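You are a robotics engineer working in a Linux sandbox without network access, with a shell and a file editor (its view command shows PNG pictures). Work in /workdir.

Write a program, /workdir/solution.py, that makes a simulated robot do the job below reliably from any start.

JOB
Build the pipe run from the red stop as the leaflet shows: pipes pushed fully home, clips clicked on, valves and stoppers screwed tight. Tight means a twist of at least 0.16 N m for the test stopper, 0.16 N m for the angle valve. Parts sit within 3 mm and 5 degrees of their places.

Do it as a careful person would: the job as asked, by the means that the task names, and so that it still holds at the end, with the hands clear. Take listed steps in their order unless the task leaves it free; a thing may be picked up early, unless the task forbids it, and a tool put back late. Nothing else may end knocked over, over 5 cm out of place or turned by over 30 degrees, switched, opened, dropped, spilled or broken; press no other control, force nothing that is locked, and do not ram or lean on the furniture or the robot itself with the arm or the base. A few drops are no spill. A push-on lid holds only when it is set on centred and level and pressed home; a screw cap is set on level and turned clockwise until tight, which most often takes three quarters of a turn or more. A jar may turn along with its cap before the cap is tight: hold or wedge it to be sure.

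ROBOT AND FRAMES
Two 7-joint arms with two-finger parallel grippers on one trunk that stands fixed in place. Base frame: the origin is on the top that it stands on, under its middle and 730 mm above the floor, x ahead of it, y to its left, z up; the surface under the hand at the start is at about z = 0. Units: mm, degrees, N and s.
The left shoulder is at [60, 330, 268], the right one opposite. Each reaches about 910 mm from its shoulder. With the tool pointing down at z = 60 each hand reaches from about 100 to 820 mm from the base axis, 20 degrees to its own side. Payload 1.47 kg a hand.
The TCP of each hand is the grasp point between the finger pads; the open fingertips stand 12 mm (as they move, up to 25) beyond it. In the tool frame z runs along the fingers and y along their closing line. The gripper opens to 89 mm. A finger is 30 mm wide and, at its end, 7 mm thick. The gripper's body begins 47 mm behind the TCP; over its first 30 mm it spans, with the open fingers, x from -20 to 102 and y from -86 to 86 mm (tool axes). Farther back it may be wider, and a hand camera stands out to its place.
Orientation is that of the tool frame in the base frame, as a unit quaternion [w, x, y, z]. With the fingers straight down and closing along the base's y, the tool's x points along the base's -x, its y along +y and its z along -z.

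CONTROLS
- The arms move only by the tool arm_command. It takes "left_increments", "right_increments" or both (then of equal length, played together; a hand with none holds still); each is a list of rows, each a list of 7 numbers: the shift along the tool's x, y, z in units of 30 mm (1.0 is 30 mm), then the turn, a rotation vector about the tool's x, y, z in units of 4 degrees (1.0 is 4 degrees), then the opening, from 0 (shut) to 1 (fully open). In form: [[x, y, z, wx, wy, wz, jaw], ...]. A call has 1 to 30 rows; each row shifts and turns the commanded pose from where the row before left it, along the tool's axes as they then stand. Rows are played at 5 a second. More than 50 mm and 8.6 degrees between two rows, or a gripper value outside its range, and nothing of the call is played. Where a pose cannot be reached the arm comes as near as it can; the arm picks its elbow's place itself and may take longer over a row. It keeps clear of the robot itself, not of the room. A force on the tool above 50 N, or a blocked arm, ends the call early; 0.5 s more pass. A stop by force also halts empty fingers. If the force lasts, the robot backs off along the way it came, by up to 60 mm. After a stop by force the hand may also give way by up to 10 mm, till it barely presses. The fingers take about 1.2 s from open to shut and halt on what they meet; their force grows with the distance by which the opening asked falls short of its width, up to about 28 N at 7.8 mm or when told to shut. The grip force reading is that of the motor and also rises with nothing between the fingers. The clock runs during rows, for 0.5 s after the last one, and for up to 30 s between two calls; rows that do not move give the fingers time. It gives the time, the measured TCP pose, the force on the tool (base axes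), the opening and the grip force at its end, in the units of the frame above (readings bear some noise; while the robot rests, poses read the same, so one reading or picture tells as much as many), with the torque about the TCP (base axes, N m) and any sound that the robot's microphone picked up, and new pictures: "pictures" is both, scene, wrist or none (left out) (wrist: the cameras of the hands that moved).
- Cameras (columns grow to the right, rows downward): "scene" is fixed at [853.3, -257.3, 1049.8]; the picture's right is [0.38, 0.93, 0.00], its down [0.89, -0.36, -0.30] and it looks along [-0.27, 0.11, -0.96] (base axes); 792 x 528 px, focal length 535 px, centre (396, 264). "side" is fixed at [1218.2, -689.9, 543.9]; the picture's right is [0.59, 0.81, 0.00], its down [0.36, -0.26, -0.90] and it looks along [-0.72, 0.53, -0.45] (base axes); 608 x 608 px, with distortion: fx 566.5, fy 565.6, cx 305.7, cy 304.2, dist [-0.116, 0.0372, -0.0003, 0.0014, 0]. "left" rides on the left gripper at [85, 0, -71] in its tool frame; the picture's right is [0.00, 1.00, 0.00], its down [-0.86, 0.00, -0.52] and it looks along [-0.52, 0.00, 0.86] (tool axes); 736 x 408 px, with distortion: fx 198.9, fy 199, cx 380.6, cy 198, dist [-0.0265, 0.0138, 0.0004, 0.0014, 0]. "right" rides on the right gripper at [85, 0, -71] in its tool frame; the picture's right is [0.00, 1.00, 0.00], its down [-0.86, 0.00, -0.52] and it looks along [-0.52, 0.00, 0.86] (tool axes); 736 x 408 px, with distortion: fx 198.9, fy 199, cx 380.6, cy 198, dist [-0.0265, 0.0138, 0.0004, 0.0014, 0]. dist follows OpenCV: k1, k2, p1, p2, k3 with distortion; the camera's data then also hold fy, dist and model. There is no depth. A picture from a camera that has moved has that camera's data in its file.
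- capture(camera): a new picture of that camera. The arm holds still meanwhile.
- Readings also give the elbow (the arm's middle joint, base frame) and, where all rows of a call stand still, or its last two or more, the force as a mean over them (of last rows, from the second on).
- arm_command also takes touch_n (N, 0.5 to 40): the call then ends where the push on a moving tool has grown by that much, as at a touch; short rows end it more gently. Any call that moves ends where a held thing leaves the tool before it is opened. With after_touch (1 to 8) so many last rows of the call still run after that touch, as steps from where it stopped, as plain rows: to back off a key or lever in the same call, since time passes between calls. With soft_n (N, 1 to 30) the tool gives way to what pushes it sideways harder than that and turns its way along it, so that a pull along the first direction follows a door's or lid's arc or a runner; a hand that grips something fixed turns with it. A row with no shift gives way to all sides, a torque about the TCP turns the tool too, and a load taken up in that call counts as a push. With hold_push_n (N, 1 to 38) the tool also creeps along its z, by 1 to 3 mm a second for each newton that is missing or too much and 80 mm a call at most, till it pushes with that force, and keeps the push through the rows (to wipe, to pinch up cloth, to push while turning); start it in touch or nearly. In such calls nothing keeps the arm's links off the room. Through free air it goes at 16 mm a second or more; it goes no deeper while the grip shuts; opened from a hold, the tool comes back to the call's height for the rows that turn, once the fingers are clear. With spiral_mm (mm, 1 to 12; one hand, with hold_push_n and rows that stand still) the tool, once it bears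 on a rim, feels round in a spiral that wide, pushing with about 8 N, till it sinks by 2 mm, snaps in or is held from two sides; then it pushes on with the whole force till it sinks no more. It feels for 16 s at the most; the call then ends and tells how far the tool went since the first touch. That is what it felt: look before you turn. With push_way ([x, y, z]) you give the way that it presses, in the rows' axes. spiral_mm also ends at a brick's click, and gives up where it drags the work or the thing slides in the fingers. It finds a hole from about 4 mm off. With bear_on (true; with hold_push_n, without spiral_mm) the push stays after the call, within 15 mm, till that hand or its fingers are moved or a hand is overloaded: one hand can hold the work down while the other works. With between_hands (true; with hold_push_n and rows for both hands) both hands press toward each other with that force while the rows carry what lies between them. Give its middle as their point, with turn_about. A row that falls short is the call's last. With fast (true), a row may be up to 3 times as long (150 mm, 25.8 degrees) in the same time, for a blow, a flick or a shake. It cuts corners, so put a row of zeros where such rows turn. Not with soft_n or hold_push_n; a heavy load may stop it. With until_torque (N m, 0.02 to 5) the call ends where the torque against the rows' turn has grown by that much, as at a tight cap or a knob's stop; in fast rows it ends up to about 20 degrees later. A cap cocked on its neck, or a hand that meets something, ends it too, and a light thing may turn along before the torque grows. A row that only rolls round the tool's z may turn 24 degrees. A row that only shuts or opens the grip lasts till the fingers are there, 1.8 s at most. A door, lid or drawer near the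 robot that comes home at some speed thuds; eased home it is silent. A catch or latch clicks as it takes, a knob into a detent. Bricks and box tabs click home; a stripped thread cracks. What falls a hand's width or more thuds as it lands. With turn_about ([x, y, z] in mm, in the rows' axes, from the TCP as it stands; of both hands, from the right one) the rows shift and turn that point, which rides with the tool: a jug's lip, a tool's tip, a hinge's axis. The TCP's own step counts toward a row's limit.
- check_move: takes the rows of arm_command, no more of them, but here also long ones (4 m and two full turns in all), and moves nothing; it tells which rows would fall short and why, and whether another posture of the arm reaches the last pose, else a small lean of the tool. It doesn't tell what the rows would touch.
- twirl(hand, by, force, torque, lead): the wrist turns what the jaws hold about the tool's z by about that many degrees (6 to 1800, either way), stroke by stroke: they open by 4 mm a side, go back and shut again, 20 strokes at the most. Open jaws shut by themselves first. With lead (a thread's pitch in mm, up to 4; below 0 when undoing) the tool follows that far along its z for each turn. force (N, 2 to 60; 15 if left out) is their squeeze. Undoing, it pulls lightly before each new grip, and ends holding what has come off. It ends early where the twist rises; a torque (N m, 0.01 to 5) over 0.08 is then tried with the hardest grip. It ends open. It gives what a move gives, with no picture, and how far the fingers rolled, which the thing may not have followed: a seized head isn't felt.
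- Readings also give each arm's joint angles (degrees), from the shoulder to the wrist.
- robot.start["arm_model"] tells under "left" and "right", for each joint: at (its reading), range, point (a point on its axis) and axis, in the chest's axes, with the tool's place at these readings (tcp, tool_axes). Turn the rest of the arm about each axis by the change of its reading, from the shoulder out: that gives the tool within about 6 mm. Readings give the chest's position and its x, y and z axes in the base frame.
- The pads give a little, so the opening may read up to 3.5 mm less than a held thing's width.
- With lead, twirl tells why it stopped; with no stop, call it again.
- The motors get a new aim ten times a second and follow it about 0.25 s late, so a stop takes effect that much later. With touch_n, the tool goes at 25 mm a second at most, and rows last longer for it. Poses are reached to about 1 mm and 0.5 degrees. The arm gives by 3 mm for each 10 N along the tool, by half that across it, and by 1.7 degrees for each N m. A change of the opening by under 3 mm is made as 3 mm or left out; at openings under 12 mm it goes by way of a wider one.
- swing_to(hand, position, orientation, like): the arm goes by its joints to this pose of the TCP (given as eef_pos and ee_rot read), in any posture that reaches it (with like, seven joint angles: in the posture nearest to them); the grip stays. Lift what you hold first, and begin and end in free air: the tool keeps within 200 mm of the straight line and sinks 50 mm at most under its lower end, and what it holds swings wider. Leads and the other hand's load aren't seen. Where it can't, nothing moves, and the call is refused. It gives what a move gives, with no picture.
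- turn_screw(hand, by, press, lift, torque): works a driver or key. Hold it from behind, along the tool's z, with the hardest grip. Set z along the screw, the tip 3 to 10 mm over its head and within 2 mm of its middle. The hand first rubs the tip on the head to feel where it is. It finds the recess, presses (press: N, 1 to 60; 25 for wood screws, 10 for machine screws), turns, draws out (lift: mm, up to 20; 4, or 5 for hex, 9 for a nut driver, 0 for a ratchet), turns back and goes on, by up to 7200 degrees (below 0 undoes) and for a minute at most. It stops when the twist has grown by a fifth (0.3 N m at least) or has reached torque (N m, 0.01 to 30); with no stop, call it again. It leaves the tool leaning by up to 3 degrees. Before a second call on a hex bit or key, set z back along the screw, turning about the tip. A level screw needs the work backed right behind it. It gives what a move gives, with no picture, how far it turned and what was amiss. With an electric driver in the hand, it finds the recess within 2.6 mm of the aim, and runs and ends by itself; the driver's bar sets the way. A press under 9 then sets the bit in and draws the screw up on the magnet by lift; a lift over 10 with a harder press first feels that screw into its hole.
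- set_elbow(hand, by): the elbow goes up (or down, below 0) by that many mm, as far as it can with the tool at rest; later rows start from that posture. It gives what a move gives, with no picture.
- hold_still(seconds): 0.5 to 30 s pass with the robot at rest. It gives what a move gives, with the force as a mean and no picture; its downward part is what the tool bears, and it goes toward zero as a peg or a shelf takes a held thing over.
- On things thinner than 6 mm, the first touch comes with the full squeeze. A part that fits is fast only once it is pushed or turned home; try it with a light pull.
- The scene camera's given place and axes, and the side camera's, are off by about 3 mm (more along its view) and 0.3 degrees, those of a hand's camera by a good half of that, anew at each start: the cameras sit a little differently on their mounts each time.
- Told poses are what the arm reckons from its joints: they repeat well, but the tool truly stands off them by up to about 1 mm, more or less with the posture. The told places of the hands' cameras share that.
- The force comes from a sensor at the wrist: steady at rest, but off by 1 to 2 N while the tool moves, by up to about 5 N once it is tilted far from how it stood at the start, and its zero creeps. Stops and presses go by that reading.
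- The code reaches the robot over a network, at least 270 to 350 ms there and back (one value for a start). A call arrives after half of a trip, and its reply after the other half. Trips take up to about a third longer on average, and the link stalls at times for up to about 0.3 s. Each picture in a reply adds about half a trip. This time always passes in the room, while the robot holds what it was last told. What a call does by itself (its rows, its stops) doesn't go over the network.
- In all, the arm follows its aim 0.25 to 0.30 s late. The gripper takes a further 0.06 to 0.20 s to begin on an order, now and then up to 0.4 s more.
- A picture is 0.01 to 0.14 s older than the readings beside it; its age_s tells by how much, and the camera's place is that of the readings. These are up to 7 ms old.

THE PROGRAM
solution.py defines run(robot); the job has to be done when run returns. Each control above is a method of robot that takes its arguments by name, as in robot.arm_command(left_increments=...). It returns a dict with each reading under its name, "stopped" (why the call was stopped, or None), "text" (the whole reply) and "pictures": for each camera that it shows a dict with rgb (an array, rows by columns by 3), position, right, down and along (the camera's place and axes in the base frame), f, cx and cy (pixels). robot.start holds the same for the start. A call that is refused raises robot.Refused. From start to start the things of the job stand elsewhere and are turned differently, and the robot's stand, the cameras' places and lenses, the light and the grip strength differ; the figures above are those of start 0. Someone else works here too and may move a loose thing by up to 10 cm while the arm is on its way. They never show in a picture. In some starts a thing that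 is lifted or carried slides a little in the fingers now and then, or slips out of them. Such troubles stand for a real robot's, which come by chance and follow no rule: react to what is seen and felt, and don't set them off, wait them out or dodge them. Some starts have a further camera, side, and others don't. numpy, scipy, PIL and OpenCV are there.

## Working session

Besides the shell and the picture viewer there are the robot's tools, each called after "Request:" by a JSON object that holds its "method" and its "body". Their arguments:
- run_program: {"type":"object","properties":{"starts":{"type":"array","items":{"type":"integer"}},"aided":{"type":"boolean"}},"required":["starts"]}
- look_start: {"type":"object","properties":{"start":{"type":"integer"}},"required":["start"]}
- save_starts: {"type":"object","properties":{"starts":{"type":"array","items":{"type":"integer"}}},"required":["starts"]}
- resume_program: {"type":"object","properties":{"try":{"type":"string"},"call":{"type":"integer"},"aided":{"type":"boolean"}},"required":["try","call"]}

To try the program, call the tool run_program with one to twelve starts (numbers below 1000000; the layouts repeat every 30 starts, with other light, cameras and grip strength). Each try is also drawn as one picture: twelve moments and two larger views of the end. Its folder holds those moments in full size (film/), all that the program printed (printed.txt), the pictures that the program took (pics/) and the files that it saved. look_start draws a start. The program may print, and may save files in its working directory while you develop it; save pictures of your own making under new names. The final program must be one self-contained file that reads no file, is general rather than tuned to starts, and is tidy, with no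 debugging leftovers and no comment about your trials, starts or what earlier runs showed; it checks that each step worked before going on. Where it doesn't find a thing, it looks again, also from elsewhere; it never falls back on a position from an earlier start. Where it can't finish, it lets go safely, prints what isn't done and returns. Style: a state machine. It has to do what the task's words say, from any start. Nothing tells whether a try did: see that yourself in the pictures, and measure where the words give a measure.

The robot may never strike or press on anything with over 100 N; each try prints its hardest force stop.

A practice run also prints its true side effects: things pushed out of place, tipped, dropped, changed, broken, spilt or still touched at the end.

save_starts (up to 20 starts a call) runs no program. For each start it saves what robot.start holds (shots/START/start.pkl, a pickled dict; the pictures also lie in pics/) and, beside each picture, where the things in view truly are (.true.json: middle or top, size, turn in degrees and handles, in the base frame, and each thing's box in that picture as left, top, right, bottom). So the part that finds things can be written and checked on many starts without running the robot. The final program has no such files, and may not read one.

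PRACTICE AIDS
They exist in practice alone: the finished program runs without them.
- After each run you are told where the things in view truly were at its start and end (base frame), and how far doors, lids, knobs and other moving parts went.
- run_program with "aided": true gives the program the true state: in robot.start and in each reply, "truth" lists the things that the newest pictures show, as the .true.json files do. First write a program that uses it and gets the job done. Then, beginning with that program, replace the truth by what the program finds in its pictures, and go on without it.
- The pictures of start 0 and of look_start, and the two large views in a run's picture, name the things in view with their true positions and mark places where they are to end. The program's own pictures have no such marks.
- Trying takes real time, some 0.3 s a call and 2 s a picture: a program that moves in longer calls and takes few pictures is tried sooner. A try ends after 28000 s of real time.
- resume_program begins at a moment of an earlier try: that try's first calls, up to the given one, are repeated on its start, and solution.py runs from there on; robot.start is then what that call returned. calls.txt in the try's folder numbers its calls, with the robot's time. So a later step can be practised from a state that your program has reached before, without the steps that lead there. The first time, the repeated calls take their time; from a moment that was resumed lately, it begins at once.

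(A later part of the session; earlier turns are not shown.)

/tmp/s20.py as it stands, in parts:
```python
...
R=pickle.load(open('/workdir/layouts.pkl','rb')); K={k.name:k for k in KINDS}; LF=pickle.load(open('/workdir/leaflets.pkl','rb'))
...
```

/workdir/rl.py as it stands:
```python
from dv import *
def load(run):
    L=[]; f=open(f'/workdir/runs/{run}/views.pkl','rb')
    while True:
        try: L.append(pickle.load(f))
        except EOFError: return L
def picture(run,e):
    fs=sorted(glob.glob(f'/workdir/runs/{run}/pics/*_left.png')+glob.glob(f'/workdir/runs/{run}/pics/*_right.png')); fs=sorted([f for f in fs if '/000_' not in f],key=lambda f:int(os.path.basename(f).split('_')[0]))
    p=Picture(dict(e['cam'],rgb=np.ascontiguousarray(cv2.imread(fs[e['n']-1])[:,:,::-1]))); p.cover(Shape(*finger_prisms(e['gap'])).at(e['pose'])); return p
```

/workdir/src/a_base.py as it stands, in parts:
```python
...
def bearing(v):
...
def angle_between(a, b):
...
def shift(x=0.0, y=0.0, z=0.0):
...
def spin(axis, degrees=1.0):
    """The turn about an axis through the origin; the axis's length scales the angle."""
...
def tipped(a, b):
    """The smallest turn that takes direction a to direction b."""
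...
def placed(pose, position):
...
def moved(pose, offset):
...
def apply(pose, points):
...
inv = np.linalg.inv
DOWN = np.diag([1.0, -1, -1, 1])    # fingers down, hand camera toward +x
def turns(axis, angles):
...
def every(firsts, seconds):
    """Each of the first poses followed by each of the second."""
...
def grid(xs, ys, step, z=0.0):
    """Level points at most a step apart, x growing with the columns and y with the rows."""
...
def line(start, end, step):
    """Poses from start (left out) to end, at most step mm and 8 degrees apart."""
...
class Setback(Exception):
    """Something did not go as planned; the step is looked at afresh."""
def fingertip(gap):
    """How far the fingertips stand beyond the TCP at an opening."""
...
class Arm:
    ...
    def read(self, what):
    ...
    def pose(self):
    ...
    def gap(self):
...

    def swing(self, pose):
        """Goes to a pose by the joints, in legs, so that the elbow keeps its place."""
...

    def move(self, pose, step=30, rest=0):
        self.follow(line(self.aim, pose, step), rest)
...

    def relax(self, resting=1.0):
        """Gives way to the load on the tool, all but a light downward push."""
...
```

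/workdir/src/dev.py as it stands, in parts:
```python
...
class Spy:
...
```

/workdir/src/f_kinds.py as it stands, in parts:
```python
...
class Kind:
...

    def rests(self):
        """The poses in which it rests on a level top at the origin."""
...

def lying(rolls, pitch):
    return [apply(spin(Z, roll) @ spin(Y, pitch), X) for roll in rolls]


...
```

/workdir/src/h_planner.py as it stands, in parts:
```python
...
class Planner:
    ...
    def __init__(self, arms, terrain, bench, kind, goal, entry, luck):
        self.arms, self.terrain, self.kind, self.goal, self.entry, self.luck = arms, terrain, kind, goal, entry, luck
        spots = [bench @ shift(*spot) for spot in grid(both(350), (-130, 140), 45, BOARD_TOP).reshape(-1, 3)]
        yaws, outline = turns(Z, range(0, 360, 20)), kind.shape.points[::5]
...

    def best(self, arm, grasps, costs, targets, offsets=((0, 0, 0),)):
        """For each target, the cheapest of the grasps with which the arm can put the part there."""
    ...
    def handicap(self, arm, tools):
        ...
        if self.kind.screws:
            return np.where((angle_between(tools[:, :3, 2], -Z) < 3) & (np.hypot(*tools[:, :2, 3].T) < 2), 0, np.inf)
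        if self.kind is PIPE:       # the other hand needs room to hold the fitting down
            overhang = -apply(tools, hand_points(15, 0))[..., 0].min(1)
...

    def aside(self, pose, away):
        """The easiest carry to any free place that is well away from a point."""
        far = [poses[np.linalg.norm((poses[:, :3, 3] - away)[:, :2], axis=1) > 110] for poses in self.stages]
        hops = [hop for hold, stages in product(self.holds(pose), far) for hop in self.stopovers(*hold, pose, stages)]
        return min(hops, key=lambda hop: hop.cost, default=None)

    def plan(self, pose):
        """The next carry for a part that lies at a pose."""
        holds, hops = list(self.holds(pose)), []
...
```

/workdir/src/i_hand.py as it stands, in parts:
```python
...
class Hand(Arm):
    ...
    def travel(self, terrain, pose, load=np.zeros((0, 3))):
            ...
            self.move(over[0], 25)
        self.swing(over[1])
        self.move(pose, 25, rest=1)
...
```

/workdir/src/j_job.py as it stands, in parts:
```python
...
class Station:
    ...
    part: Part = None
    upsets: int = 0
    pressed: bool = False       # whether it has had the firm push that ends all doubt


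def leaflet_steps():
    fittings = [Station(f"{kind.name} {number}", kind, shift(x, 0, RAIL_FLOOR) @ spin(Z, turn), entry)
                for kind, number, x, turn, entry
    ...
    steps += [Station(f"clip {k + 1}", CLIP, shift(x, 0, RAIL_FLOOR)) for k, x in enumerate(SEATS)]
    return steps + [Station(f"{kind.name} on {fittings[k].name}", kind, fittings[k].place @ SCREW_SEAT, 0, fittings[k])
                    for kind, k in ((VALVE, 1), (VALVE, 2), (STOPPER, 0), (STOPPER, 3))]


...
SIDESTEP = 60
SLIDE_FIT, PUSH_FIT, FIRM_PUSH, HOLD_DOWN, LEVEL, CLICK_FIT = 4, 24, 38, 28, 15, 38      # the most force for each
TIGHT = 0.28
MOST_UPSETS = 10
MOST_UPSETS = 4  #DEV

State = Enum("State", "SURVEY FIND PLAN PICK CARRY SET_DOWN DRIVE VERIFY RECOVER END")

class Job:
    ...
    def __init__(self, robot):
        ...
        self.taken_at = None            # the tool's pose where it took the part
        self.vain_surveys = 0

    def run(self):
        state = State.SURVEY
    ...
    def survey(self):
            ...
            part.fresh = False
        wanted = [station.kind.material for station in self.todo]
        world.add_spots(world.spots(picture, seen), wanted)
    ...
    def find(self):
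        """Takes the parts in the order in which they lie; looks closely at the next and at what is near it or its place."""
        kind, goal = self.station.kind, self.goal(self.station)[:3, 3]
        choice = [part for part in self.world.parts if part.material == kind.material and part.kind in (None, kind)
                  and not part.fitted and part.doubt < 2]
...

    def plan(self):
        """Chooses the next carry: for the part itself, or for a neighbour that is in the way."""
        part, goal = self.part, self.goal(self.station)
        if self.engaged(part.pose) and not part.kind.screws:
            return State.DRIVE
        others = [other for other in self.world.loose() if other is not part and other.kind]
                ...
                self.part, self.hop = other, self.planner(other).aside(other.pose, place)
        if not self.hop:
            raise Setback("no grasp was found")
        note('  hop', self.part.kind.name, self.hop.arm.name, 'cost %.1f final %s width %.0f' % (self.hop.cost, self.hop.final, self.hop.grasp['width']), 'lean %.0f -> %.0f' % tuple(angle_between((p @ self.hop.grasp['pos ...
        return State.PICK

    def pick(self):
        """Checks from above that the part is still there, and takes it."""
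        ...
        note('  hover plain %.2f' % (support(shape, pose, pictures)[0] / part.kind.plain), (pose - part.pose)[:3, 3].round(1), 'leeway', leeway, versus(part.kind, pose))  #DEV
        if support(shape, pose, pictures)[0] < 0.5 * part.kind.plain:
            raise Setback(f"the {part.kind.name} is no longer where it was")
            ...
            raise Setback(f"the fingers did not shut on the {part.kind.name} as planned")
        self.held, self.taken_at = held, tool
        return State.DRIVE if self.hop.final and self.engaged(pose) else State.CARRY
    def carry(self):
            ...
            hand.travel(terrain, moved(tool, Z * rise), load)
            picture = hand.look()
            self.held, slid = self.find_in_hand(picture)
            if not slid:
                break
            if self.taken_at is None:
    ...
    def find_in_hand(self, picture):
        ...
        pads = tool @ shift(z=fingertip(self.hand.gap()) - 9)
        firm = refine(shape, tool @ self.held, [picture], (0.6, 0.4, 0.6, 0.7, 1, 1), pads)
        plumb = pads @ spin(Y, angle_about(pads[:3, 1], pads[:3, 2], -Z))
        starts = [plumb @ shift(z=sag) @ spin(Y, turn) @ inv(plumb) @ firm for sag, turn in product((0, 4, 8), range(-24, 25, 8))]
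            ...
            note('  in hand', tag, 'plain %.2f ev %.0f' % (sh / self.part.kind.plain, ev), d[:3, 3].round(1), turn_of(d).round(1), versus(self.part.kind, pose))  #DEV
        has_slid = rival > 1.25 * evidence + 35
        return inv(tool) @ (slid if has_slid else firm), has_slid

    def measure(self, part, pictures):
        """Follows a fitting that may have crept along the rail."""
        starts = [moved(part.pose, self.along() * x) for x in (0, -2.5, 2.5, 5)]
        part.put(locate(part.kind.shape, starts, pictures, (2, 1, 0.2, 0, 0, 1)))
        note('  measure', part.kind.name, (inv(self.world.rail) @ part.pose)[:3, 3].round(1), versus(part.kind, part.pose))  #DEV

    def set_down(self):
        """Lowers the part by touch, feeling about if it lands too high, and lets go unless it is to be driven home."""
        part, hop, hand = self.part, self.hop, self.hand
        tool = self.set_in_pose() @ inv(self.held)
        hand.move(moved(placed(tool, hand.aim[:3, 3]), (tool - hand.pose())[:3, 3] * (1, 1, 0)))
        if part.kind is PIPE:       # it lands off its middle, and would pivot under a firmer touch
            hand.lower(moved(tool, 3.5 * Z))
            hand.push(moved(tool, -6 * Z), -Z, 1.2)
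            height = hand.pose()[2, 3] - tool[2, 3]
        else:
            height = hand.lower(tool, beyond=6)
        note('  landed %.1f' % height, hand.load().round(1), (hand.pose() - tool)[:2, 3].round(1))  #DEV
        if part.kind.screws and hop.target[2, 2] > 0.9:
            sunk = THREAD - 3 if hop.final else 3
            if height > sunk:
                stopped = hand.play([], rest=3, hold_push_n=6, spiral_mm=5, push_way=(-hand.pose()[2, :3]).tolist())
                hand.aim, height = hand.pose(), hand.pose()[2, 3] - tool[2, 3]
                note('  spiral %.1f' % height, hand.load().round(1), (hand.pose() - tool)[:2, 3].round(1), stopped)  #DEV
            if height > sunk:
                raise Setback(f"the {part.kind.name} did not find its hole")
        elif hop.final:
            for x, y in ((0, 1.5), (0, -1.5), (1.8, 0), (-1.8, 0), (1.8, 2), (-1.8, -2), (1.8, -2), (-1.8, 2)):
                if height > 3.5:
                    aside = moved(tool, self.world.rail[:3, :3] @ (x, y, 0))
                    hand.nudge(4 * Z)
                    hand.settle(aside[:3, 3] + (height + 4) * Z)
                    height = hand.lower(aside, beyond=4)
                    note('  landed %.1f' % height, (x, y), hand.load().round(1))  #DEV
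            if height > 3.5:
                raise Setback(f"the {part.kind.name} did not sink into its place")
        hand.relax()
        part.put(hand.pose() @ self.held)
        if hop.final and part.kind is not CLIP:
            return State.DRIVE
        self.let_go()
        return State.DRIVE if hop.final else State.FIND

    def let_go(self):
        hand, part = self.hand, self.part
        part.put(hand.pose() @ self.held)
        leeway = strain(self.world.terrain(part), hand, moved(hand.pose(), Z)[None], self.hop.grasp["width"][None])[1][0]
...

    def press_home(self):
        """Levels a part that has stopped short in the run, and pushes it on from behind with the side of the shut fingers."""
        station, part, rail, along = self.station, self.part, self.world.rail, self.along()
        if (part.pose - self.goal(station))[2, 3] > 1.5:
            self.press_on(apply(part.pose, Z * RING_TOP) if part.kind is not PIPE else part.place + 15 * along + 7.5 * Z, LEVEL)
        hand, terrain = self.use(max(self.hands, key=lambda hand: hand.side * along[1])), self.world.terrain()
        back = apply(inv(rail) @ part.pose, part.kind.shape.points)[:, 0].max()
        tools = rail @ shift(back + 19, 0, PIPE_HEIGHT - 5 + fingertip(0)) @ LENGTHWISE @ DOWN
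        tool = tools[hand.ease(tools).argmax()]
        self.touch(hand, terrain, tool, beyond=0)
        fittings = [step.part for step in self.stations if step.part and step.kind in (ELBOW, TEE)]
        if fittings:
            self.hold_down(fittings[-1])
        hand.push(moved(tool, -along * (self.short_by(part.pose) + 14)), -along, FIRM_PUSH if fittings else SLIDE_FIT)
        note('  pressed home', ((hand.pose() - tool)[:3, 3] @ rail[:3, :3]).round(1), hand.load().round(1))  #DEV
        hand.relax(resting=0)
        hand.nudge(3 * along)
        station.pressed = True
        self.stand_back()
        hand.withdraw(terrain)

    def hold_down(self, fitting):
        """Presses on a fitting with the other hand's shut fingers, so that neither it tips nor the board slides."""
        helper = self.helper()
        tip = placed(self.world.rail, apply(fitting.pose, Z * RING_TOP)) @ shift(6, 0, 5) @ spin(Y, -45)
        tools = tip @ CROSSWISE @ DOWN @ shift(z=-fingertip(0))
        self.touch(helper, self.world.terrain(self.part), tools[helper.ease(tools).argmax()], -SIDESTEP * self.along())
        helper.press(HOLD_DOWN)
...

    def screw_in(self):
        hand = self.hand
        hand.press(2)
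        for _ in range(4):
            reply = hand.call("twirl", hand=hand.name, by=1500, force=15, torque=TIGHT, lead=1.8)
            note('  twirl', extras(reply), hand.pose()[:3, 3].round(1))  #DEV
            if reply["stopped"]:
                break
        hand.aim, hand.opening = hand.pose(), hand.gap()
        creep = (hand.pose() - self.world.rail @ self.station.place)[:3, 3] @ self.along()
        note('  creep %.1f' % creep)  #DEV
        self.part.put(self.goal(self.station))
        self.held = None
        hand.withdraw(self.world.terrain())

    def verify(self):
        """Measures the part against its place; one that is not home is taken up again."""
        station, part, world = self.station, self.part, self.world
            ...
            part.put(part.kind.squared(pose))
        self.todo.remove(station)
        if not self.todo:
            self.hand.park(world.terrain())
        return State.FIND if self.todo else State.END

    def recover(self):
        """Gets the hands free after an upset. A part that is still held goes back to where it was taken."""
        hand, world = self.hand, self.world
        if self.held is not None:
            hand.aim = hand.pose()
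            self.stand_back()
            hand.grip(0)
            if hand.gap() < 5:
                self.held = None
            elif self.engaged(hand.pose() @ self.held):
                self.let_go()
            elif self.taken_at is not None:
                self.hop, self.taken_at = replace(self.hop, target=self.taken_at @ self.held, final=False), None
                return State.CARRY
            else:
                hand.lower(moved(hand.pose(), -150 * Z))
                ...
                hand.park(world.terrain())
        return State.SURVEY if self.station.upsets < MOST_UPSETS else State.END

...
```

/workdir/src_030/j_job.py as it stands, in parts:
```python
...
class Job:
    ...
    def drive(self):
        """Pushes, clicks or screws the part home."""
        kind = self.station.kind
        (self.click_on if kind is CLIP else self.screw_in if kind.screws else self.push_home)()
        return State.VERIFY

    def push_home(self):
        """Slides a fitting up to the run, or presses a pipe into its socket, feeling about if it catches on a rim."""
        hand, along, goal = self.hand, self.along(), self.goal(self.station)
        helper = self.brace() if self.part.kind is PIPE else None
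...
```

View /workdir/v/a.png

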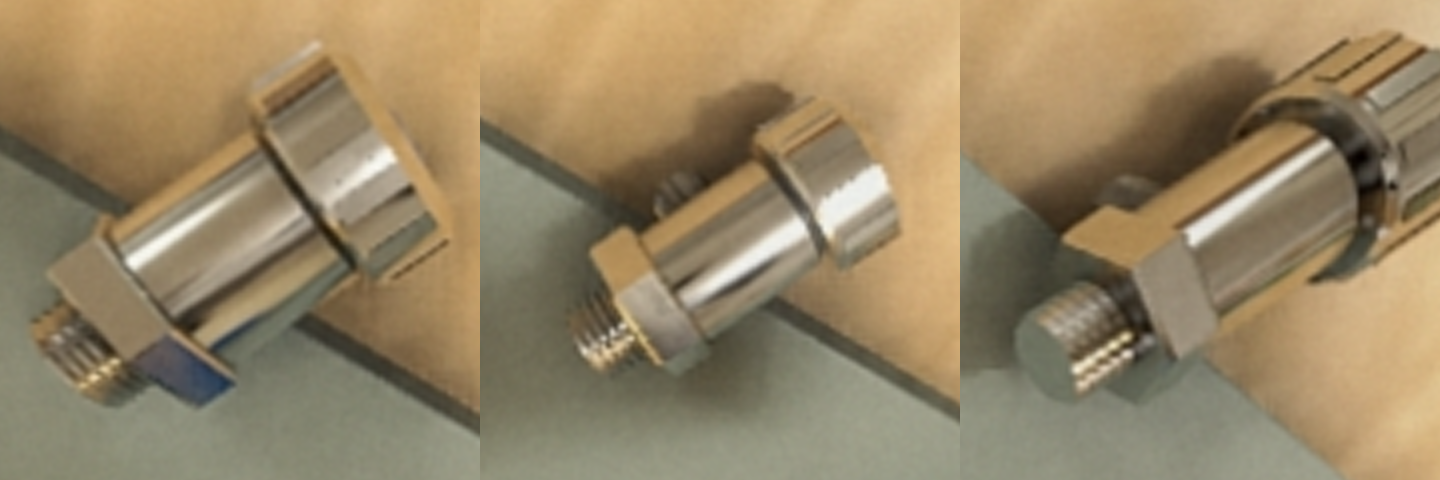

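```bash
cd /workdir; cat > /tmp/st.py <<'E'
import re,glob,numpy as np,collections
H=collections.defaultdict(list); print('in hand:')
for f in sorted(glob.glob('runs/03[0-9]_*/log.txt')):
    L=open(f).read().split('\n'); hop=None
    for i,l in enumerate(L):
        if l.startswith('  hop'): hop=l.split()
        m=re.search(r'err \[([^\]]*)\] tilt (\S+)/(\S+)',l)
        if not m: continue
        e=np.array(m.group(1).split(),float)-(0,0,.7); dt=abs(float(m.group(2))-float(m.group(3)))
        if l.startswith('  hover'): H[hop[1]].append((float(l.split()[2]),np.linalg.norm(e)))
        if l.startswith('  in hand firm') and 'slid' in L[i+1]:
            a,b=l.split(),L[i+1].split(); fp,fe,sp,se=float(a[4]),float(a[6]),float(b[4]),float(b[6])
            bad=np.linalg.norm(e)>2.6 or (dt>4 and hop[1]!='pipe')
            if bad or se>1.25*fe+25 or fp<0.5: print(f[5:-8],hop[1],'BAD' if bad else 'ok ','ACC' if se>1.25*fe+35 else '   ',fp,fe,'|',sp,se,' '.join(re.findall(r'\[[^\]]*\]',L[i+1])[:2]),'| firm',m.group(0),'| slid',re.search(r'err.*',L[i+1]).group(0), re.search(r'#\d+',l).group(0))
for k,v in H.items(): print(k,len(v),' '.join('%.2f(%.0f)'%x for x in sorted(v)[:9]), 'big err:',['%.2f(%.0f)'%x for x in v if x[1]>2.6])
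E
python /tmp/st.py | sed 's/  */ /g' | cut -c1-230
```

```text
in hand:
030_start1 clip ok 0.51 35.0 | 0.84 76.0 [ 5.4 -0.1 -4.7] [ 0.1 1.4 -0.3] | firm err [-0.7 0.2 0.4] tilt 0/1 | slid err [6.2 0.3 3.4] tilt 1/1 #97
030_start1 clip BAD 0.59 47.0 | 0.88 77.0 [-0.6 -0. -4.8] [-0.1 -4.5 0. ] | firm err [4.6 4. 3.3] tilt 1/0 | slid err [4.2 3.7 7.6] tilt 3/0 #98
030_start26 valve BAD 1.22 122.0 | 1.23 122.0 [ 0.8 0.2 -0.2] [-0. 0.4 -0.3] | firm err [ 4.7 -3.4 1.2] tilt 0/1 | slid err [ 4.9 -3.4 1.8] tilt 1/1 #142
036_start0 pipe ok 0.55 26.0 | 0.93 59.0 [-5.5 -0. 6.8] [ 0. -3.3 0.2] | firm err [-0.1 0.4 0.5] tilt 1/7 | slid err [-0.1 -7.1 -4. ] tilt 3/7 #32
036_start0 pipe BAD 0.94 60.0 | 0.92 58.0 [-0.2 0. 0.6] [-0. 0. -0.] | firm err [-0.7 -6.5 -3.5] tilt 0/8 | slid err [-0.7 -6.9 -3.9] tilt 0/8 #33
036_start0 pipe BAD 0.56 31.0 | 0.86 64.0 [0.3 0. 5.4] [-0. 3.2 0.2] | firm err [-4.9 11.6 2.3] tilt 1/8 | slid err [-4.9 11.3 -2.8] tilt 3/8 #41
036_start0 pipe BAD 0.82 60.0 | 0.83 60.0 [-0.2 -0. 0.2] [ 0. -0.1 -0. ] | firm err [-5. 11.3 -2.4] tilt 0/9 | slid err [-5.1 11.4 -2.6] tilt 0/9 #42
036_start0 pipe BAD 0.17 -8.0 | 0.48 15.0 [-6.6 -0. 3.7] [ 0. 0.8 -0. ] | firm err [-0.4 12.6 1.2] tilt 0/106 | slid err [-0.5 5.3 1.1] tilt 1/106 #58
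036_start22 tee BAD ACC 0.36 18.0 | 1.14 249.0 [-1.8 -0.1 0.7] [ 0.4 21.7 -0.9] | firm err [-4.2 0.3 -0.9] tilt 1/22 | slid err [0.3 0.4 0.5] tilt 22/22 #58
036_start3 pipe ok 0.41 10.0 | 0.78 32.0 [-3.7 -0. 1.9] [ 0. -1.7 0.1] | firm err [ 0.3 1.2 -0.6] tilt 0/10 | slid err [ 0.2 -3. -0.3] tilt 2/10 #65
036_start5 pipe BAD 0.88 52.0 | 0.91 54.0 [-1. 0. 1.6] [ 0. -0.6 0.1] | firm err [ 0.1 -7.4 -4.5] tilt 0/13 | slid err [ 0.1 -8.8 -5.6] tilt 1/13 #49
037_start13 elbow BAD ACC 0.49 46.0 | 0.78 117.0 [-0.7 0.1 0.4] [ 1. 11. -1.] | firm err [ 0.4 -3.1 1. ] tilt 1/11 | slid err [-0. -0.2 1.2] tilt 11/11 #83
037_start19 stopper BAD 0.66 41.0 | 0.93 70.0 [-0.7 -0. 2. ] [-0. -0.1 -0. ] | firm err [-1.4 1.6 2.5] tilt 0/2 | slid err [-1.1 1.3 0.7] tilt 0/2 #130
037_start19 stopper BAD 0.78 54.0 | 0.82 59.0 [-0. 0. 0.5] [-0.1 0. -0.1] | firm err [-0.7 -2.8 0.8] tilt 91/92 | slid err [-0.7 -2.5 0.7] tilt 91/92 #131
037_start2 clip ok ACC 0.63 114.0 | 0.87 178.0 [-2.6 0.1 3.1] [-0. -3.6 -0.2] | firm err [ 0. -0.1 1.5] tilt 91/90 | slid err [-2.8 0.4 -1.4] tilt 93/90 #72
037_start2 clip BAD 0.89 185.0 | 0.9 188.0 [ 0. -0.2 -0.1] [-0.3 -0.2 -0.3] | firm err [-2. 1. -1.8] tilt 90/86 | slid err [-2. 1.1 -1.7] tilt 90/86 #73
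037_start2 clip ok ACC 0.49 75.0 | 0.74 140.0 [0.2 0.1 3.5] [ 0. -0.4 0.1] | firm err [ 0.4 -1. 2.2] tilt 1/1 | slid err [-0.2 0.4 0.5] tilt 0/1 #84
037_start22 clip ok 0.49 69.0 | 0.61 99.0 [-2. -0.3 2.4] [ 0.1 -2.6 0.2] | firm err [-0.8 1. 1.1] tilt 91/90 | slid err [-0.2 -1.2 -0.8] tilt 93/90 #87
037_start22 valve BAD 0.98 81.0 | 1.03 90.0 [-0.1 -0.1 -0. ] [0. 1.1 0.3] | firm err [-0.3 1.4 4.9] tilt 86/87 | slid err [-0.4 1.3 4.7] tilt 86/87 #116
037_start22 valve BAD 1.05 102.0 | 1.06 105.0 [ 0. -0. 0.3] [-0.2 -0.1 0.4] | firm err [-2.8 1.5 6.1] tilt 87/88 | slid err [-2.9 1.4 6. ] tilt 87/88 #201
037_start22 stopper BAD 0.91 81.0 | 1.11 106.0 [-0.3 -0.3 2.8] [ -0.2 -27.3 -0.2] | firm err [0.8 0.9 3.2] tilt 91/91 | slid err [-0.2 0.5 1.6] tilt 91/91 #269
037_start24 valve BAD 1.0 80.0 | 1.03 85.0 [ 0.2 0.2 -0.5] [-0.1 0.5 0.5] | firm err [-0.7 4.3 1.3] tilt 0/1 | slid err [-0.8 4.4 1.6] tilt 1/1 #113
037_start24 stopper BAD 0.47 23.0 | 0.73 57.0 [-0. -0.1 2.9] [-0. 0.4 0. ] | firm err [1.4 0.6 2.9] tilt 1/0 | slid err [0.7 0.2 0.6] tilt 0/0 #187
037_start24 stopper BAD ACC 0.23 -7.0 | 0.61 44.0 [ 0. 0. -1.1] [ 0.1 -28.1 0.1] | firm err [0.4 6.1 2.1] tilt 1/24 | slid err [0.2 3.9 4.1] tilt 29/24 #188
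037_start24 stopper BAD 0.62 45.0 | 0.62 45.0 [ 0. -0. -0.2] [0.1 0. 0.1] | firm err [0.1 3.5 4.1] tilt 29/24 | slid err [0.1 3.5 4.3] tilt 29/24 #189
037_start24 stopper BAD 0.33 5.0 | 0.44 23.0 [5.6 0. 4.7] [-0. 20.6 -0. ] | firm err [-0.1 2.9 -0.5] tilt 0/22 | slid err [ -0.1 -1.7 -10.2] tilt 20/22 #202
037_start24 stopper BAD ACC 0.31 3.0 | 0.65 44.0 [-5. 0.1 1.9] [-0.1 10.3 0.1] | firm err [-0.5 1.4 -3.3] tilt 95/115 | slid err [-0.8 0.2 -6.5] tilt 106/115 #203
037_start24 stopper BAD 0.64 43.0 | 0.7 52.0 [-6.7 -0. 2.7] [ 0.1 11.6 -0.1] | firm err [ 0.3 -0.7 -6.2] tilt 106/115 | slid err [ 0.3 -0.9 -11. ] tilt 117/115 #204
037_start26 valve BAD 1.11 97.0 | 1.12 99.0 [-0.6 -0. 0.8] [-0. 0.8 0.5] | firm err [-1.4 3.4 0.7] tilt 1/1 | slid err [-1.2 3. -0.2] tilt 1/1 #104
037_start5 clip ok 0.55 89.0 | 0.77 146.0 [ 0.9 -0. 3. ] [0.3 0.1 0.3] | firm err [-0.6 -1.4 2.3] tilt 0/1 | slid err [-0.6 -0.5 1. ] tilt 0/1 #98
elbow 61 0.06(56) 0.68(1) 0.69(1) 0.73(1) 0.73(1) 0.76(1) 0.82(0) 0.82(1) 0.84(1) big err: ['0.06(56)']
pipe 79 0.46(3) 0.47(1) 0.48(1) 0.51(1) 0.52(1) 0.53(2) 0.54(1) 0.56(0) 0.56(2) big err: ['0.72(13)', '0.96(13)', '0.61(13)', '0.60(13)']
tee 44 0.70(1) 0.76(1) 0.82(1) 0.82(1) 0.83(1) 0.85(1) 0.85(1) 0.86(1) 0.86(2) big err: ['0.90(3)']
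clip 86 0.71(1) 0.72(1) 0.74(0) 0.74(1) 0.74(1) 0.74(1) 0.75(0) 0.75(1) 0.76(1) big err: []
valve 84 0.46(1) 0.48(1) 0.54(1) 0.57(2) 0.58(0) 0.58(1) 0.60(1) 0.61(2) 0.62(1) big err: ['0.74(6)', '1.01(4)', '0.74(7)', '0.64(4)', '0.76(4)']
stopper 49 0.66(1) 0.69(2) 0.72(1) 0.72(1) 0.73(1) 0.73(1) 0.73(1) 0.74(1) 0.78(1) big err: []
```

```bash
cd /workdir; export OMP_NUM_THREADS=1 OPENBLAS_NUM_THREADS=1; cat > /tmp/yaw3.py <<'E'
import sys; sys.path.insert(0,'/workdir')
from rl import *
import re
K={k.name:k for k in KINDS}; out=[]
for f in sorted(glob.glob('runs/037_*/log.txt')+glob.glob('runs/036_*/log.txt')):
    run=f[5:-8]; V=load(run)
    T=open(f).read().split('\n'); hop=None
    for i,l in enumerate(T):
        if l.startswith('  hop'): hop=l.split(); first=True
        if l.startswith('  in hand firm') and hop and first and hop[6]=='True' and hop[1] in('tee','elbow'):
            first=False
            n=int(re.search(r'#(\d+)',l).group(1)); e=V[n-1]; kind=K[hop[1]]
            at=np.array(re.search(r'at \[([^\]]*)\]',l).group(1).split(),float)
            t=min([t for t in e['truth'] if hop[1] in t['name']],key=lambda t:np.linalg.norm(at-t['centre']))
            if t['tilt']>3 or abs((t['yaw']+45)%90-45)>6 : continue
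            p=picture(run,e); tool=e['pose']; pads=tool@shift(z=fingertip(e['gap'])-9)
            prior=max([shift(*at)@spin(Z,y)@shift(*-kind.shape.middle) for y in (90,270)],key=lambda P:support(kind.shape,P,[p])[1])
            r=[]
            for slack,st in (((0.6,0.4,0.6,0.7,1,1),[0]),((0.6,0.4,0.6,0.7,1,3),[0]),((0.6,0.4,0.6,0.7,1,6),[0]),((0.6,0.4,0.6,0.7,1,3),[0,-5,5])):
                P=locate(kind.shape,[prior@spin(Z,s) for s in st],[p],slack,pads); r+=[(bearing(P[:3,0])+45)%90-45, support(kind.shape,P,[p])[1]]
            out.append([(t['yaw']+45)%90-45]+r)
            if abs(out[-1][0])>1 or abs(r[4])>1.5: print(run,n,hop[1],np.round(out[-1],1))
out=np.array(out); ok=np.abs(out[:,0])<2
print(len(out),'mean',(out[ok][:,1::2]-out[ok][:,:1]).mean(0).round(2),'sd',(out[ok][:,1::2]-out[ok][:,:1]).std(0).round(2),'max',np.abs(out[ok][:,1::2]-out[ok][:,:1]).max(0).round(2))
E
python /tmp/yaw3.py
```

```text
036_start26 27 tee [  0.    0.1 183.5   1.3 180.8   1.8 178.4  -0.4 187.4]
037_start13 82 elbow [ 5.   0.8 59.7  3.9 88.8  4.8 89.6  4.6 94.1]
037_start2 8 elbow [  0.   -0.4 123.   -1.3 123.5  -1.8 123.3  -1.3 123.5]
037_start22 53 tee [  5.    1.1 154.6   2.4 166.6   2.8 173.3   4.2 183.6]
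037_start3 77 elbow [  4.    1.1 183.2   2.6 209.1   2.9 211.9   4.1 221.5]
61 mean [-0.09 -0.13 -0.14 -0.07] sd [0.33 0.54 0.63 0.76] max [0.99 1.32 1.8  1.74]
```

```bash
cd /workdir; rm -rf src_037; cp -r src src_037; python - <<'E'
import re
def sub(f,a,b,n=1):
    s=open(f).read(); assert s.count(a)>=1,(f,a); assert n!=1 or s.count(a)==1,(f,a,s.count(a)); open(f,'w').write(s.replace(a,b))
def between(f,a,b,new):
    s=open(f).read(); i=s.index(a); j=s.index(b,i) if b else len(s); open(f,'w').write(s[:i]+new+s[j:])
A='src/a_base.py'; J='src/j_job.py'; H='src/h_planner.py'; I='src/i_hand.py'; F='src/f_kinds.py'
between(A,'    def swing(self, pose):','    def move(self','''    def jump(self, pose, posture):
        """Goes quickly to a pose in a posture. Tells whether the arm found a way."""
        try:
            reply = self.call("swing_to", hand=self.name, position=pose[:3, 3].tolist(), like=posture.tolist(),
                              orientation=np.roll(Rotation.from_matrix(pose[:3, :3]).as_quat(), 1).tolist())
        except self.robot.Refused as refusal:  #DEV
            note('  ! refused', self.name, refusal, self.read("joint angles").round(), posture.round(), pose[:3, 3].round())  #DEV
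            return False  #DEV
        except self.robot.Refused:
            return False
        self.aim = self.pose() if reply["stopped"] else pose
        if reply["stopped"]:
            raise Setback(reply["stopped"])
        return True

    def glide(self, pose, posture):
        """Goes the same way as a jump, but at a slow and even pace, so that nothing is flung if it slips."""
        start = self.read("joint angles")
        marks = [*self.reach(np.linspace(start, posture, int(np.abs(posture - start).max() / 15) + 2))[0][1:-1], pose]
        self.follow([step for leg in zip([self.aim, *marks], marks) for step in line(*leg, 20)])
        note('  glide off %.0f' % np.abs(self.read("joint angles") - posture).max(), (self.pose() - pose)[:3, 3].round()) if np.abs(self.read("joint angles") - posture).max() > 15 else 0  #DEV
        if np.abs(self.read("joint angles") - posture).max() > 8:
            self.jump(pose, posture)

    def swing(self, pose, gently):
        """Goes to a pose by the joints, in legs, so that the elbow keeps its place."""
        start, end = self.read("joint angles"), self.posture(pose)
        postures = np.linspace(start, end, int(np.abs(end - start)[:6].max() / (25 if gently else 40)) + 2)[1:]
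        for tool, posture in zip([*self.reach(postures)[0][:-1], pose], postures):
            if gently or not self.jump(tool, posture):
                self.glide(tool, posture)

''')
sub(A,'''    def relax(self''','''    def hemmed_in(self, way):
        """Whether the held part meets a wall close by, both along a way and against it."""
        home, walls = self.pose(), 0
        for side in both(way):
            self.push(moved(home, 4 * side), side, 2.2)
            walls += -self.load() @ side > 2.2
            note('  probe', (self.pose() - home)[:3, 3].round(1), self.load().round(1))  #DEV
            self.settle(home[:3, 3])
        return walls == 2

    def relax(self''')
sub(I,'self.swing(over[1])','self.swing(over[1], gently=len(load) > 0)')
between(F,'    def rests(self):','\n\ndef lying','''    def resting(self, pose):
        """The pose that is turned like this one and touches a level top at the origin."""
        turned = placed(pose, 0)
        return placed(turned, -np.r_[apply(turned, self.shape.middle)[:2], apply(turned, self.shape.points)[:, 2].min()])
''')
between(H,'        spots = [bench @','    def best(','''        yaws, self.outline = turns(Z, range(0, 360, 20)), kind.shape.points[::5]
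        self.spots = every([bench @ shift(*spot) for spot in grid(both(350), (-130, 140), 45, BOARD_TOP).reshape(-1, 3)], yaws)
        self.stages = [self.free_places(tipped(down, -Z)) for down in kind.downs]
        if kind.screws:
            holes = every(bench @ BLOCKS @ shift(z=BLOCK_TOP - THREAD), yaws)
            self.stages[0] = holes[terrain.above(apply(holes, self.outline[self.outline[:, 2] > THREAD]), 4) > -1]

    def free_places(self, pose):
        """The poses on open board that are tilted like this one."""
        poses = self.spots @ self.kind.resting(pose)
        return poses[self.terrain.above(apply(poses, self.outline), 8) > -1]

''')
sub(H,'''            return np.where((angle_between(tools[:, :3, 2], -Z) < 3) & (np.hypot(*tools[:, :2, 3].T) < 2), 0, np.inf)
''','''            axial = (angle_between(tools[:, :3, 2], -Z) < 3) & (np.hypot(*tools[:, :2, 3].T) < 2)
            return np.where(axial, np.abs(tools[:, 0, 1]), np.inf)
''')
between(H,'    def aside(self','    def plan(self','''    def aside(self, pose, away):
        """The easiest carry to any free place that is well away from a point; the part may stay tilted as it is."""
        far = [poses[np.linalg.norm((poses[:, :3, 3] - away)[:, :2], axis=1) > 110]
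               for poses in (*self.stages, self.free_places(pose))]
        hops = [hop for hold, stages in product(self.holds(pose), far) for hop in self.stopovers(*hold, pose, stages)]
        return min(hops, key=lambda hop: hop.cost, default=None)

''')
# ---- job
sub(J,'''    upsets: int = 0
''','''    upsets: int = 0
    plans: int = 0
''')
sub(J,'''    pressed: bool = False       # whether it has had the firm push that ends all doubt
''','''    pressed: bool = False       # whether it has had the firm push that ends all doubt

    def hopeless(self):
        return self.upsets >= MOST_UPSETS or self.plans >= MOST_PLANS
''')
sub(J,'''    return steps + [Station(f"{kind.name} on {fittings[k].name}", kind, fittings[k].place @ SCREW_SEAT, 0, fittings[k])
                    for kind, k in ((VALVE, 1), (VALVE, 2), (STOPPER, 0), (STOPPER, 3))]
''','''    steps += [Station(f"{kind.name} on {fittings[k].name}", kind, fittings[k].place @ SCREW_SEAT, 0, fittings[k])
              for kind, k in ((VALVE, 1), (VALVE, 2), (STOPPER, 0), (STOPPER, 3))]
    return steps + [Station("closing up the run", None, fittings[3].place, 0, fittings[3])]
''')
sub(J,'''SLIDE_FIT, PUSH_FIT, FIRM_PUSH, HOLD_DOWN, LEVEL, CLICK_FIT = 4, 24, 38, 28, 15, 38      # the most force for each
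TIGHT = 0.28
MOST_UPSETS = 10
MOST_UPSETS = 4  #DEV

State = Enum("State", "SURVEY FIND PLAN PICK CARRY SET_DOWN DRIVE VERIFY RECOVER END")''','''SLIDE_FIT, CLOSE_UP, PUSH_FIT, FIRM_PUSH, HOLD_DOWN, LEVEL, CLICK_FIT = 4, 9, 24, 38, 28, 15, 38      # the most force for each
TIGHT = 0.28        # N m
MOST_UPSETS, MOST_PLANS = 10, 30
MOST_UPSETS = 7  #DEV

State = Enum("State", "SURVEY FIND PLAN DISLODGE PICK CARRY SET_DOWN DRIVE VERIFY CLOSE_UP RECOVER END")''')
sub(J,'''        self.vain_surveys = 0

    def run''','''        self.misses = 0                 # how often the held part has landed too high
        self.vain_surveys = 0

    def run''')
sub(J,'''        wanted = [station.kind.material for station in self.todo]''','''        wanted = [station.kind.material for station in self.todo if station.kind]''')
sub(J,'''        kind, goal = self.station.kind, self.goal(self.station)[:3, 3]
''','''        kind = self.station.kind
        if self.station.hopeless():
            return State.RECOVER
        if kind is None:
            return State.CLOSE_UP
        goal = self.goal(self.station)[:3, 3]
''')
sub(J,'''        part, goal = self.part, self.goal(self.station)
        if self.engaged''','''        part, goal = self.part, self.goal(self.station)
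        self.station.plans += 1
        if self.engaged''')
sub(J,'''        if not self.hop:
            raise Setback("no grasp was found")
''','''        if not self.hop and free:
            self.part, self.hop = part, self.planner(part).aside(part.pose, part.place)
        if not self.hop:
            self.part = part if free or not others else min(others, key=lambda other: other.distance(goal[:3, 3]))
            return State.DISLODGE
''')
sub(J,'''    def pick(self):''','''    def dislodge(self):
        """Slides a part that offers no grasp a little way toward open ground, with the side of the shut fingers."""
        part, terrain, others = self.part, self.world.terrain(), self.world.terrain(self.part)
        points, options = apply(part.pose, part.kind.shape.points), []
        for hand, turn, across, up in product(self.hands, ROUND, CROSSWISE, (-4, 2)):
            way = turn[:3, 0]
            behind = part.place + way * ((points - part.place) @ way).min() + Z * (up + fingertip(0))
            tools = np.array([placed(turn @ across @ DOWN, behind + way * far) for far in (-22, -8, 6, 20)])
            cost = strain(terrain, hand, tools[:1], np.zeros(1))[0][0] + strain(others, hand, tools, np.zeros(4))[0].max()
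            cost += sum(max(0, -others.above(points + way * far)) for far in (10, 20, 30)) + up / 3
            x, y, _ = apply(inv(self.world.bench), part.place + 30 * way)
            options.append((cost + max(abs(x) - 480, abs(y) - 160, 0) / 3 + self.luck(()), hand, tools[0], way))
        cost, hand, tool, way = min(options, key=lambda option: option[0])
        if np.isinf(cost):
            raise Setback(f"the {part.kind.name} can be neither grasped nor pushed")
        self.touch(self.use(hand), terrain, tool, beyond=0)
        hand.feel(42 * way, 6, 3)
        note('  dislodged', hand.name, 'cost %.1f' % cost, way.round(1), (hand.pose() - tool)[:3, 3].round(1), hand.load().round(1))  #DEV
        hand.nudge(-5 * way)
        hand.withdraw(terrain)
        part.put(moved(part.pose, 20 * way))
        return State.FIND

    def pick(self):''')
sub(J,'if support(shape, pose, pictures)[0] < 0.5 * part.kind.plain:','if support(shape, pose, pictures)[0] < 0.33 * part.kind.plain:')
sub(J,'self.held, self.taken_at = held, tool','self.held, self.taken_at, self.misses = held, tool, 0')
sub(J,'''            picture = hand.look()
            self.held, slid''','''            picture = hand.look()
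            if hand.gap() < hop.grasp["width"] / 2:
                raise Setback(f"the {part.kind.name} has slipped out")
            self.held, slid''')
sub(J,'''        firm = refine(shape, tool @ self.held, [picture], (0.6, 0.4, 0.6, 0.7, 1, 1), pads)
''','''        twists = turns(Z, (0, -5, 5, -10, 10) if self.part.kind in (ELBOW, TEE) else (0,))     # they are held by a round neck
        firm = locate(shape, tool @ self.held @ twists, [picture], (0.6, 0.4, 0.6, 0.7, 1, 1.5), pads)
''')
sub(J,'''        has_slid = rival > 1.25 * evidence + 35
''','''        has_slid = rival > (evidence + 15 if self.misses and self.part.kind is not PIPE else 1.25 * evidence + 35)
''')
between(J,'    def set_down(self):','    def let_go(self):','''    def set_down(self):
        """Lowers the part by touch and lets go unless it is to be driven home; if it lands too high, it is measured anew."""
        part, hop, hand = self.part, self.hop, self.hand
        tool = self.set_in_pose() @ inv(self.held)
        hand.move(moved(placed(tool, hand.aim[:3, 3]), (tool - hand.pose())[:3, 3] * (1, 1, 0)))
        if part.kind is PIPE:       # it lands off its middle, and would pivot under a firmer touch
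            hand.lower(moved(tool, 3.5 * Z))
            hand.push(moved(tool, -6 * Z), -Z, 1.2)
        else:
            hand.lower(tool, beyond=6)
        note('  landed %.1f' % (hand.pose() - tool)[2, 3], hand.load().round(1), (hand.pose() - tool)[:2, 3].round(1))  #DEV
        if part.kind.screws and hop.target[2, 2] > 0.9 and self.taken_at is not None:
            down = self.find_hole(tool)
        else:
            down = (hand.pose() - tool)[2, 3] < (4.8 if hop.final and part.kind is CLIP else 3.5 if hop.final else 8)
        if not down and self.taken_at is not None:
            self.misses += 1
            if self.misses > 2:
                raise Setback(f"the {part.kind.name} did not sink into its place")
            return State.CARRY
        hand.relax()
        part.put(hand.pose() @ self.held)
        if hop.final and part.kind is not CLIP:
            return State.DRIVE
        self.let_go()
        return State.DRIVE if hop.final else State.FIND

    def find_hole(self, tool):
        """Tells whether the held part's thread stands in its hole, after feeling round for it if it is on the rim."""
        hand = self.hand
        for felt_round in (False, True):
            height = (hand.pose() - tool)[2, 3]
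            if height < THREAD - 2.4 or height < THREAD + 3 and hand.hemmed_in(self.world.rail[:3, 1]):
                return True
            if felt_round or height > THREAD + 6:
                return False
            hand.play([], rest=3, hold_push_n=6, spiral_mm=5, push_way=(-hand.pose()[2, :3]).tolist())
            note('  spiral', (hand.pose() - tool)[:3, 3].round(1), hand.load().round(1))  #DEV
            hand.aim = hand.pose()
            hand.relax()

''')
between(J,'    def press_home(self):','    def hold_down(self','''    def press_home(self):
        """Levels a part that has stopped short in the run, and pushes it on."""
        station, part = self.station, self.part
        if (part.pose - self.goal(station))[2, 3] > 1.5:
            self.press_on(apply(part.pose, Z * RING_TOP) if part.kind is not PIPE else part.place + 15 * self.along() + 7.5 * Z, LEVEL)
        last = next((step.part for step in reversed(self.stations) if step.part and step.kind in (ELBOW, TEE)), None)
        self.push_from_behind(part, self.short_by(part.pose), FIRM_PUSH if last else SLIDE_FIT, held_down=last)
        station.pressed = True

    def push_from_behind(self, part, distance, force, lean=0, held_down=None):
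        """Pushes a part in the run toward the red stop with the edge of the shut fingers."""
        rail, along, terrain = self.world.rail, self.along(), self.world.terrain()
        hand = self.use(max(self.hands, key=lambda hand: hand.side * along[1]))
        back = apply(inv(rail) @ part.pose, part.kind.shape.points)[:, 0].max()
        tools = rail @ shift(back + 19, 0, PIPE_HEIGHT - 5) @ spin(Y, lean) @ shift(z=fingertip(0)) @ LENGTHWISE @ DOWN
        tool = tools[hand.ease(tools).argmax()]
        self.touch(hand, terrain, tool, beyond=0)
        if held_down:
            self.hold_down(held_down)
        hand.push(moved(tool, -along * (distance + 15)), -along, force)
        note('  pushed from behind', ((hand.pose() - tool)[:3, 3] @ rail[:3, :3]).round(1), hand.load().round(1))  #DEV
        hand.relax(resting=0)
        hand.nudge(3 * along)
        self.stand_back()
        hand.withdraw(terrain)

''')
between(J,'    def screw_in(self):','    def verify(self):','''    def screw_in(self):
        hand = self.hand
        hand.press(2)
        for _ in range(4):
            reply = hand.call("twirl", hand=hand.name, by=1500, force=15, torque=TIGHT, lead=1.8)
            note('  twirl', extras(reply), hand.pose()[:3, 3].round(1))  #DEV
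            if reply["stopped"]:
                break
        hand.aim, hand.opening = hand.pose(), hand.gap()
        note('  creep %.1f' % ((hand.pose() - self.world.rail @ self.station.place)[:3, 3] @ self.along()))  #DEV
        self.part.put(self.goal(self.station))
        self.held = None
        hand.withdraw(self.world.terrain())
        if "torque" not in (reply["stopped"] or ""):
            raise Setback(f"the {self.part.kind.name} did not come tight")

''')
sub(J,'''        self.todo.remove(station)
        if not self.todo:
            self.hand.park(world.terrain())
        return State.FIND if self.todo else State.END
''','''        self.todo.remove(station)
        return State.FIND

    def close_up(self):
        """Screwing can draw the fittings apart along the rail; if it has, pushes the run back against the red stop."""
        station, last = self.station, self.station.base
        pictures = self.view(last.part.place)
        self.world.align(pictures, last.part.place)
        self.measure(last.part, pictures)
        creep = self.creep(last)
        note('  creep of the run %.1f' % creep)  #DEV
        if creep > (3.5 if station.pressed else 1.0):
            station.upsets += station.pressed
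            self.push_from_behind(last.part, creep, CLOSE_UP + 3 * station.upsets, lean=20)
            station.pressed = True
            return State.FIND
        self.todo.remove(station)
        self.hand.park(self.world.terrain())
        return State.END
''')
sub(J,'return State.SURVEY if self.station.upsets < MOST_UPSETS else State.END','return State.END if self.station.hopeless() else State.SURVEY')
E
./mk; grep -n "rests()" src/*.py /tmp/*.py | head
```

```text
/tmp/s24.py:5:    for r in k.rests():
```

```bash
cd /workdir; export OMP_NUM_THREADS=1 OPENBLAS_NUM_THREADS=1; cat > /tmp/ed.py <<'E'
def sub(f,a,b,n=1):
    s=open(f).read(); assert s.count(a)>=1,(f,a); assert n!=1 or s.count(a)==1,(f,a,s.count(a)); open(f,'w').write(s.replace(a,b))
def between(f,a,b,new):
    s=open(f).read(); i=s.index(a); j=s.index(b,i) if b else len(s); open(f,'w').write(s[:i]+new+s[j:])
A,B,C,D,E_,F,G,H,I,J=['/workdir/src/%s.py'%n for n in 'a_base b_shapes c_models d_vision e_survey f_kinds g_world h_planner i_hand j_job'.split()]
E
python - <<'E'
import sys; sys.path.insert(0,'/tmp')
from ed import *
between(J,'        station, last = self.station, self.station.base\n','    def recover(self):','''        last = self.station.base
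        for allowed, force in ((1, CLOSE_UP), (2, LEVEL), (4, None)):
            pictures = self.view(last.part.place)
            self.world.align(pictures, last.part.place)
            self.measure(last.part, pictures, np.arange(-10, 6, 2.5))
            note('  creep of the run %.1f' % self.creep(last))  #DEV
            if self.creep(last) < allowed:
                self.todo.remove(self.station)
                break
            if force:
                self.push_from_behind(last.part, self.creep(last), force, lean=20)
        self.hand.park(self.world.terrain())
        return State.END

''')
sub(J,'def measure(self, part, pictures):','def measure(self, part, pictures, shifts=(0, -2.5, 2.5, 5)):')
sub(J,'for x in (0, -2.5, 2.5, 5)]\n        part.put','for x in shifts]\n        part.put')
E
./mk; sed -i 's/for slack,st in .*/for slack,st in (((0.6,0.4,0.6,0.7,1,1),[0]),((0.6,0.4,0.6,0.7,1,1.5),[0,-5,5,-10,10]),((0.6,0.4,0.6,0.7,1,2),[0,-5,5,-10,10]),((0.6,0.4,0.6,0.7,1,1),[0,-4,4,-8,8])):/' /tmp/yaw3.py; (python /tmp/yaw3.py > /tmp/o1 2>&1 &) ; cat > /tmp/t26.py <<'E'
import sys; sys.path.insert(0,'/workdir'); sys.path.insert(0,'/tmp')
from s20 import *
from rl import *
run='037_start26'; V=load(run); pics=[picture(run,e) for e in V[-3:]]
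Wb,L,Lf=R[26]; Wb=moved(Wb,np.array([1,-2,0])); Lf=LF[26]
w=World(); w.bench=Wb; w.rail=Wb@RAIL_ON_BENCH; w.leaflet=inv(Wb)@Lf
for a in arms: a.hurdle=Lf@LEAFLET_TOP; a.parked=True
p=Part('chrome',np.array([421,487,25.])); w.parts=[p]; print(w.recognise(p,pics),p.pose.round(2))
j=Job.__new__(Job); j.world=w; j.hands=arms; j.stations=leaflet_steps(); j.todo=j.stations[11:]; j.random=np.random.default_rng(0); j.part=p
for s in j.stations[:7]: s.part=Part('x',0*X,kind=s.kind); s.part.put(w.rail@s.place); s.part.fitted=True; w.parts.append(s.part)
pl=j.planner(p); print([(a.name,len(g),np.unique(g['width'])) for a,g,c in pl.holds(p.pose)])
t=time.time(); print(pl.plan(p.pose), time.time()-t); h=pl.aside(p.pose,p.place); print(h and (h.cost,h.grasp['width'],h.target.round(2)), time.time()-t)
def touch(hand,terrain,tool,beyond): print('touch',hand.name,tool.round(2)); raise SystemExit
j.touch=touch; j.use=lambda h:h
j.dislodge()
E
python /tmp/t26.py; sleep 20; cat /tmp/o1; rm -f log.txt
```

```text
True [[ -0.44  -0.79   0.43 409.4 ]
 [ -0.05   0.5    0.87 460.77]
 [ -0.9    0.36  -0.25  30.84]
 [  0.     0.     0.     1.  ]]
[('left', 8, array([27. , 29.7])), ('right', 0, array([], dtype=float64))]
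None 0.008521080017089844
(np.float64(6.089061299032943), np.float64(29.7), array([[  0.25,   0.89,   0.39, 518.09],
       [  0.36,   0.29,  -0.89, 191.61],
       [ -0.9 ,   0.36,  -0.25,  42.05],
       [  0.  ,   0.  ,   0.  ,   1.  ]])) 0.21000957489013672
touch left [[ -0.    -1.     0.   470.04]
 [ -1.     0.     0.   487.44]
 [  0.     0.    -1.    40.4 ]
 [  0.     0.     0.     1.  ]]
036_start0 24 tee [  0.   -0.1 191.3  -0.2 191.3   1.8 195.7  -0.1 191.3]
036_start13 43 tee [  0.   -0.2 171.5  -0.4 170.6  -2.1 179.8  -0.2 171.5]
036_start22 43 tee [  1.    0.  162.7   0.  162.2  -2.3 163.7   0.  162.7]
036_start26 77 elbow [  0.    0.  203.8   0.1 200.6   1.8 203.7   0.  203.8]
036_start3 73 elbow [  0.    0.  191.4   0.  191.5   1.9 197.8   0.  191.4]
037_start13 82 elbow [ 5.   0.8 59.7  4.7 93.6  4.7 93.7  4.1 90.8]
037_start22 53 tee [  5.    1.1 154.6   4.5 183.2   4.3 183.3   4.  183.2]
037_start3 77 elbow [  4.    1.1 183.2   4.3 220.9   4.2 221.9   3.9 221.9]
037_start5 24 tee [  0.    0.1 198.3   0.1 198.4   2.3 199.1   0.1 198.3]
037_start5 43 tee [  0.    0.2 151.2   0.5 143.   -1.7 152.3   0.2 151.2]
61 mean [-0.09 -0.12 -0.14 -0.09] sd [0.33 0.39 0.87 0.33] max [0.99 0.98 3.29 0.99]
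```

```bash
cd /workdir; python - <<'E'
import sys; sys.path.insert(0,'/tmp')
from ed import *
sub(J,'''        twists = turns(Z, (0, -5, 5, -10, 10) if self.part.kind in (ELBOW, TEE) else (0,))     # they are held by a round neck
        firm = locate(shape, tool @ self.held @ twists, [picture], (0.6, 0.4, 0.6, 0.7, 1, 1.5), pads)''','''        twists = turns(Z, range(-12, 13, 4) if self.part.kind in (ELBOW, TEE) else [0])     # they are held by a round neck
        firm = locate(shape, tool @ self.held @ twists, [picture], (0.6, 0.4, 0.6, 0.7, 1, 1), pads)''')
E
cat > /tmp/t1.py <<'E'

class Test(Job):
    dislodged = False
    def find_hole(self, tool):
        note('  hemmed', self.hand.hemmed_in(self.world.rail[:3, 1]), 'closing', self.hand.pose()[:3, 1].round(2))
        return super().find_hole(tool)
    def plan(self):
        if self.part.kind.screws and not self.dislodged and self.part.pose[2, 2] < 0.9:
            self.dislodged = True
            return State.DISLODGE
        return super().plan()
    def find(self):
        if self.station.kind is VALVE and self.part is None:
            c = [p for p in self.world.parts if p.material == 'chrome' and not p.doubt]
            self.part = max(c, key=lambda p: p.place[1])
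        return super().find()
    def close_up(self):
        self.push_from_behind(self.station.base.part, 2, CLOSE_UP, lean=20)
        return super().close_up()
def run(robot):
    job = Test(Spy(robot)); e = job.stations[0]
    job.todo = [e, Station('valve', VALVE, e.place @ SCREW_SEAT, 0, e), Station('close', None, e.place, 0, e)]
    wanted = job.world.add_spots
    job.world.add_spots = lambda spots, w: wanted(spots, [s.kind.material for s in job.stations if s.kind])
    job.run()
E
./mk /tmp/t1.py
```

```text
(no output)
```

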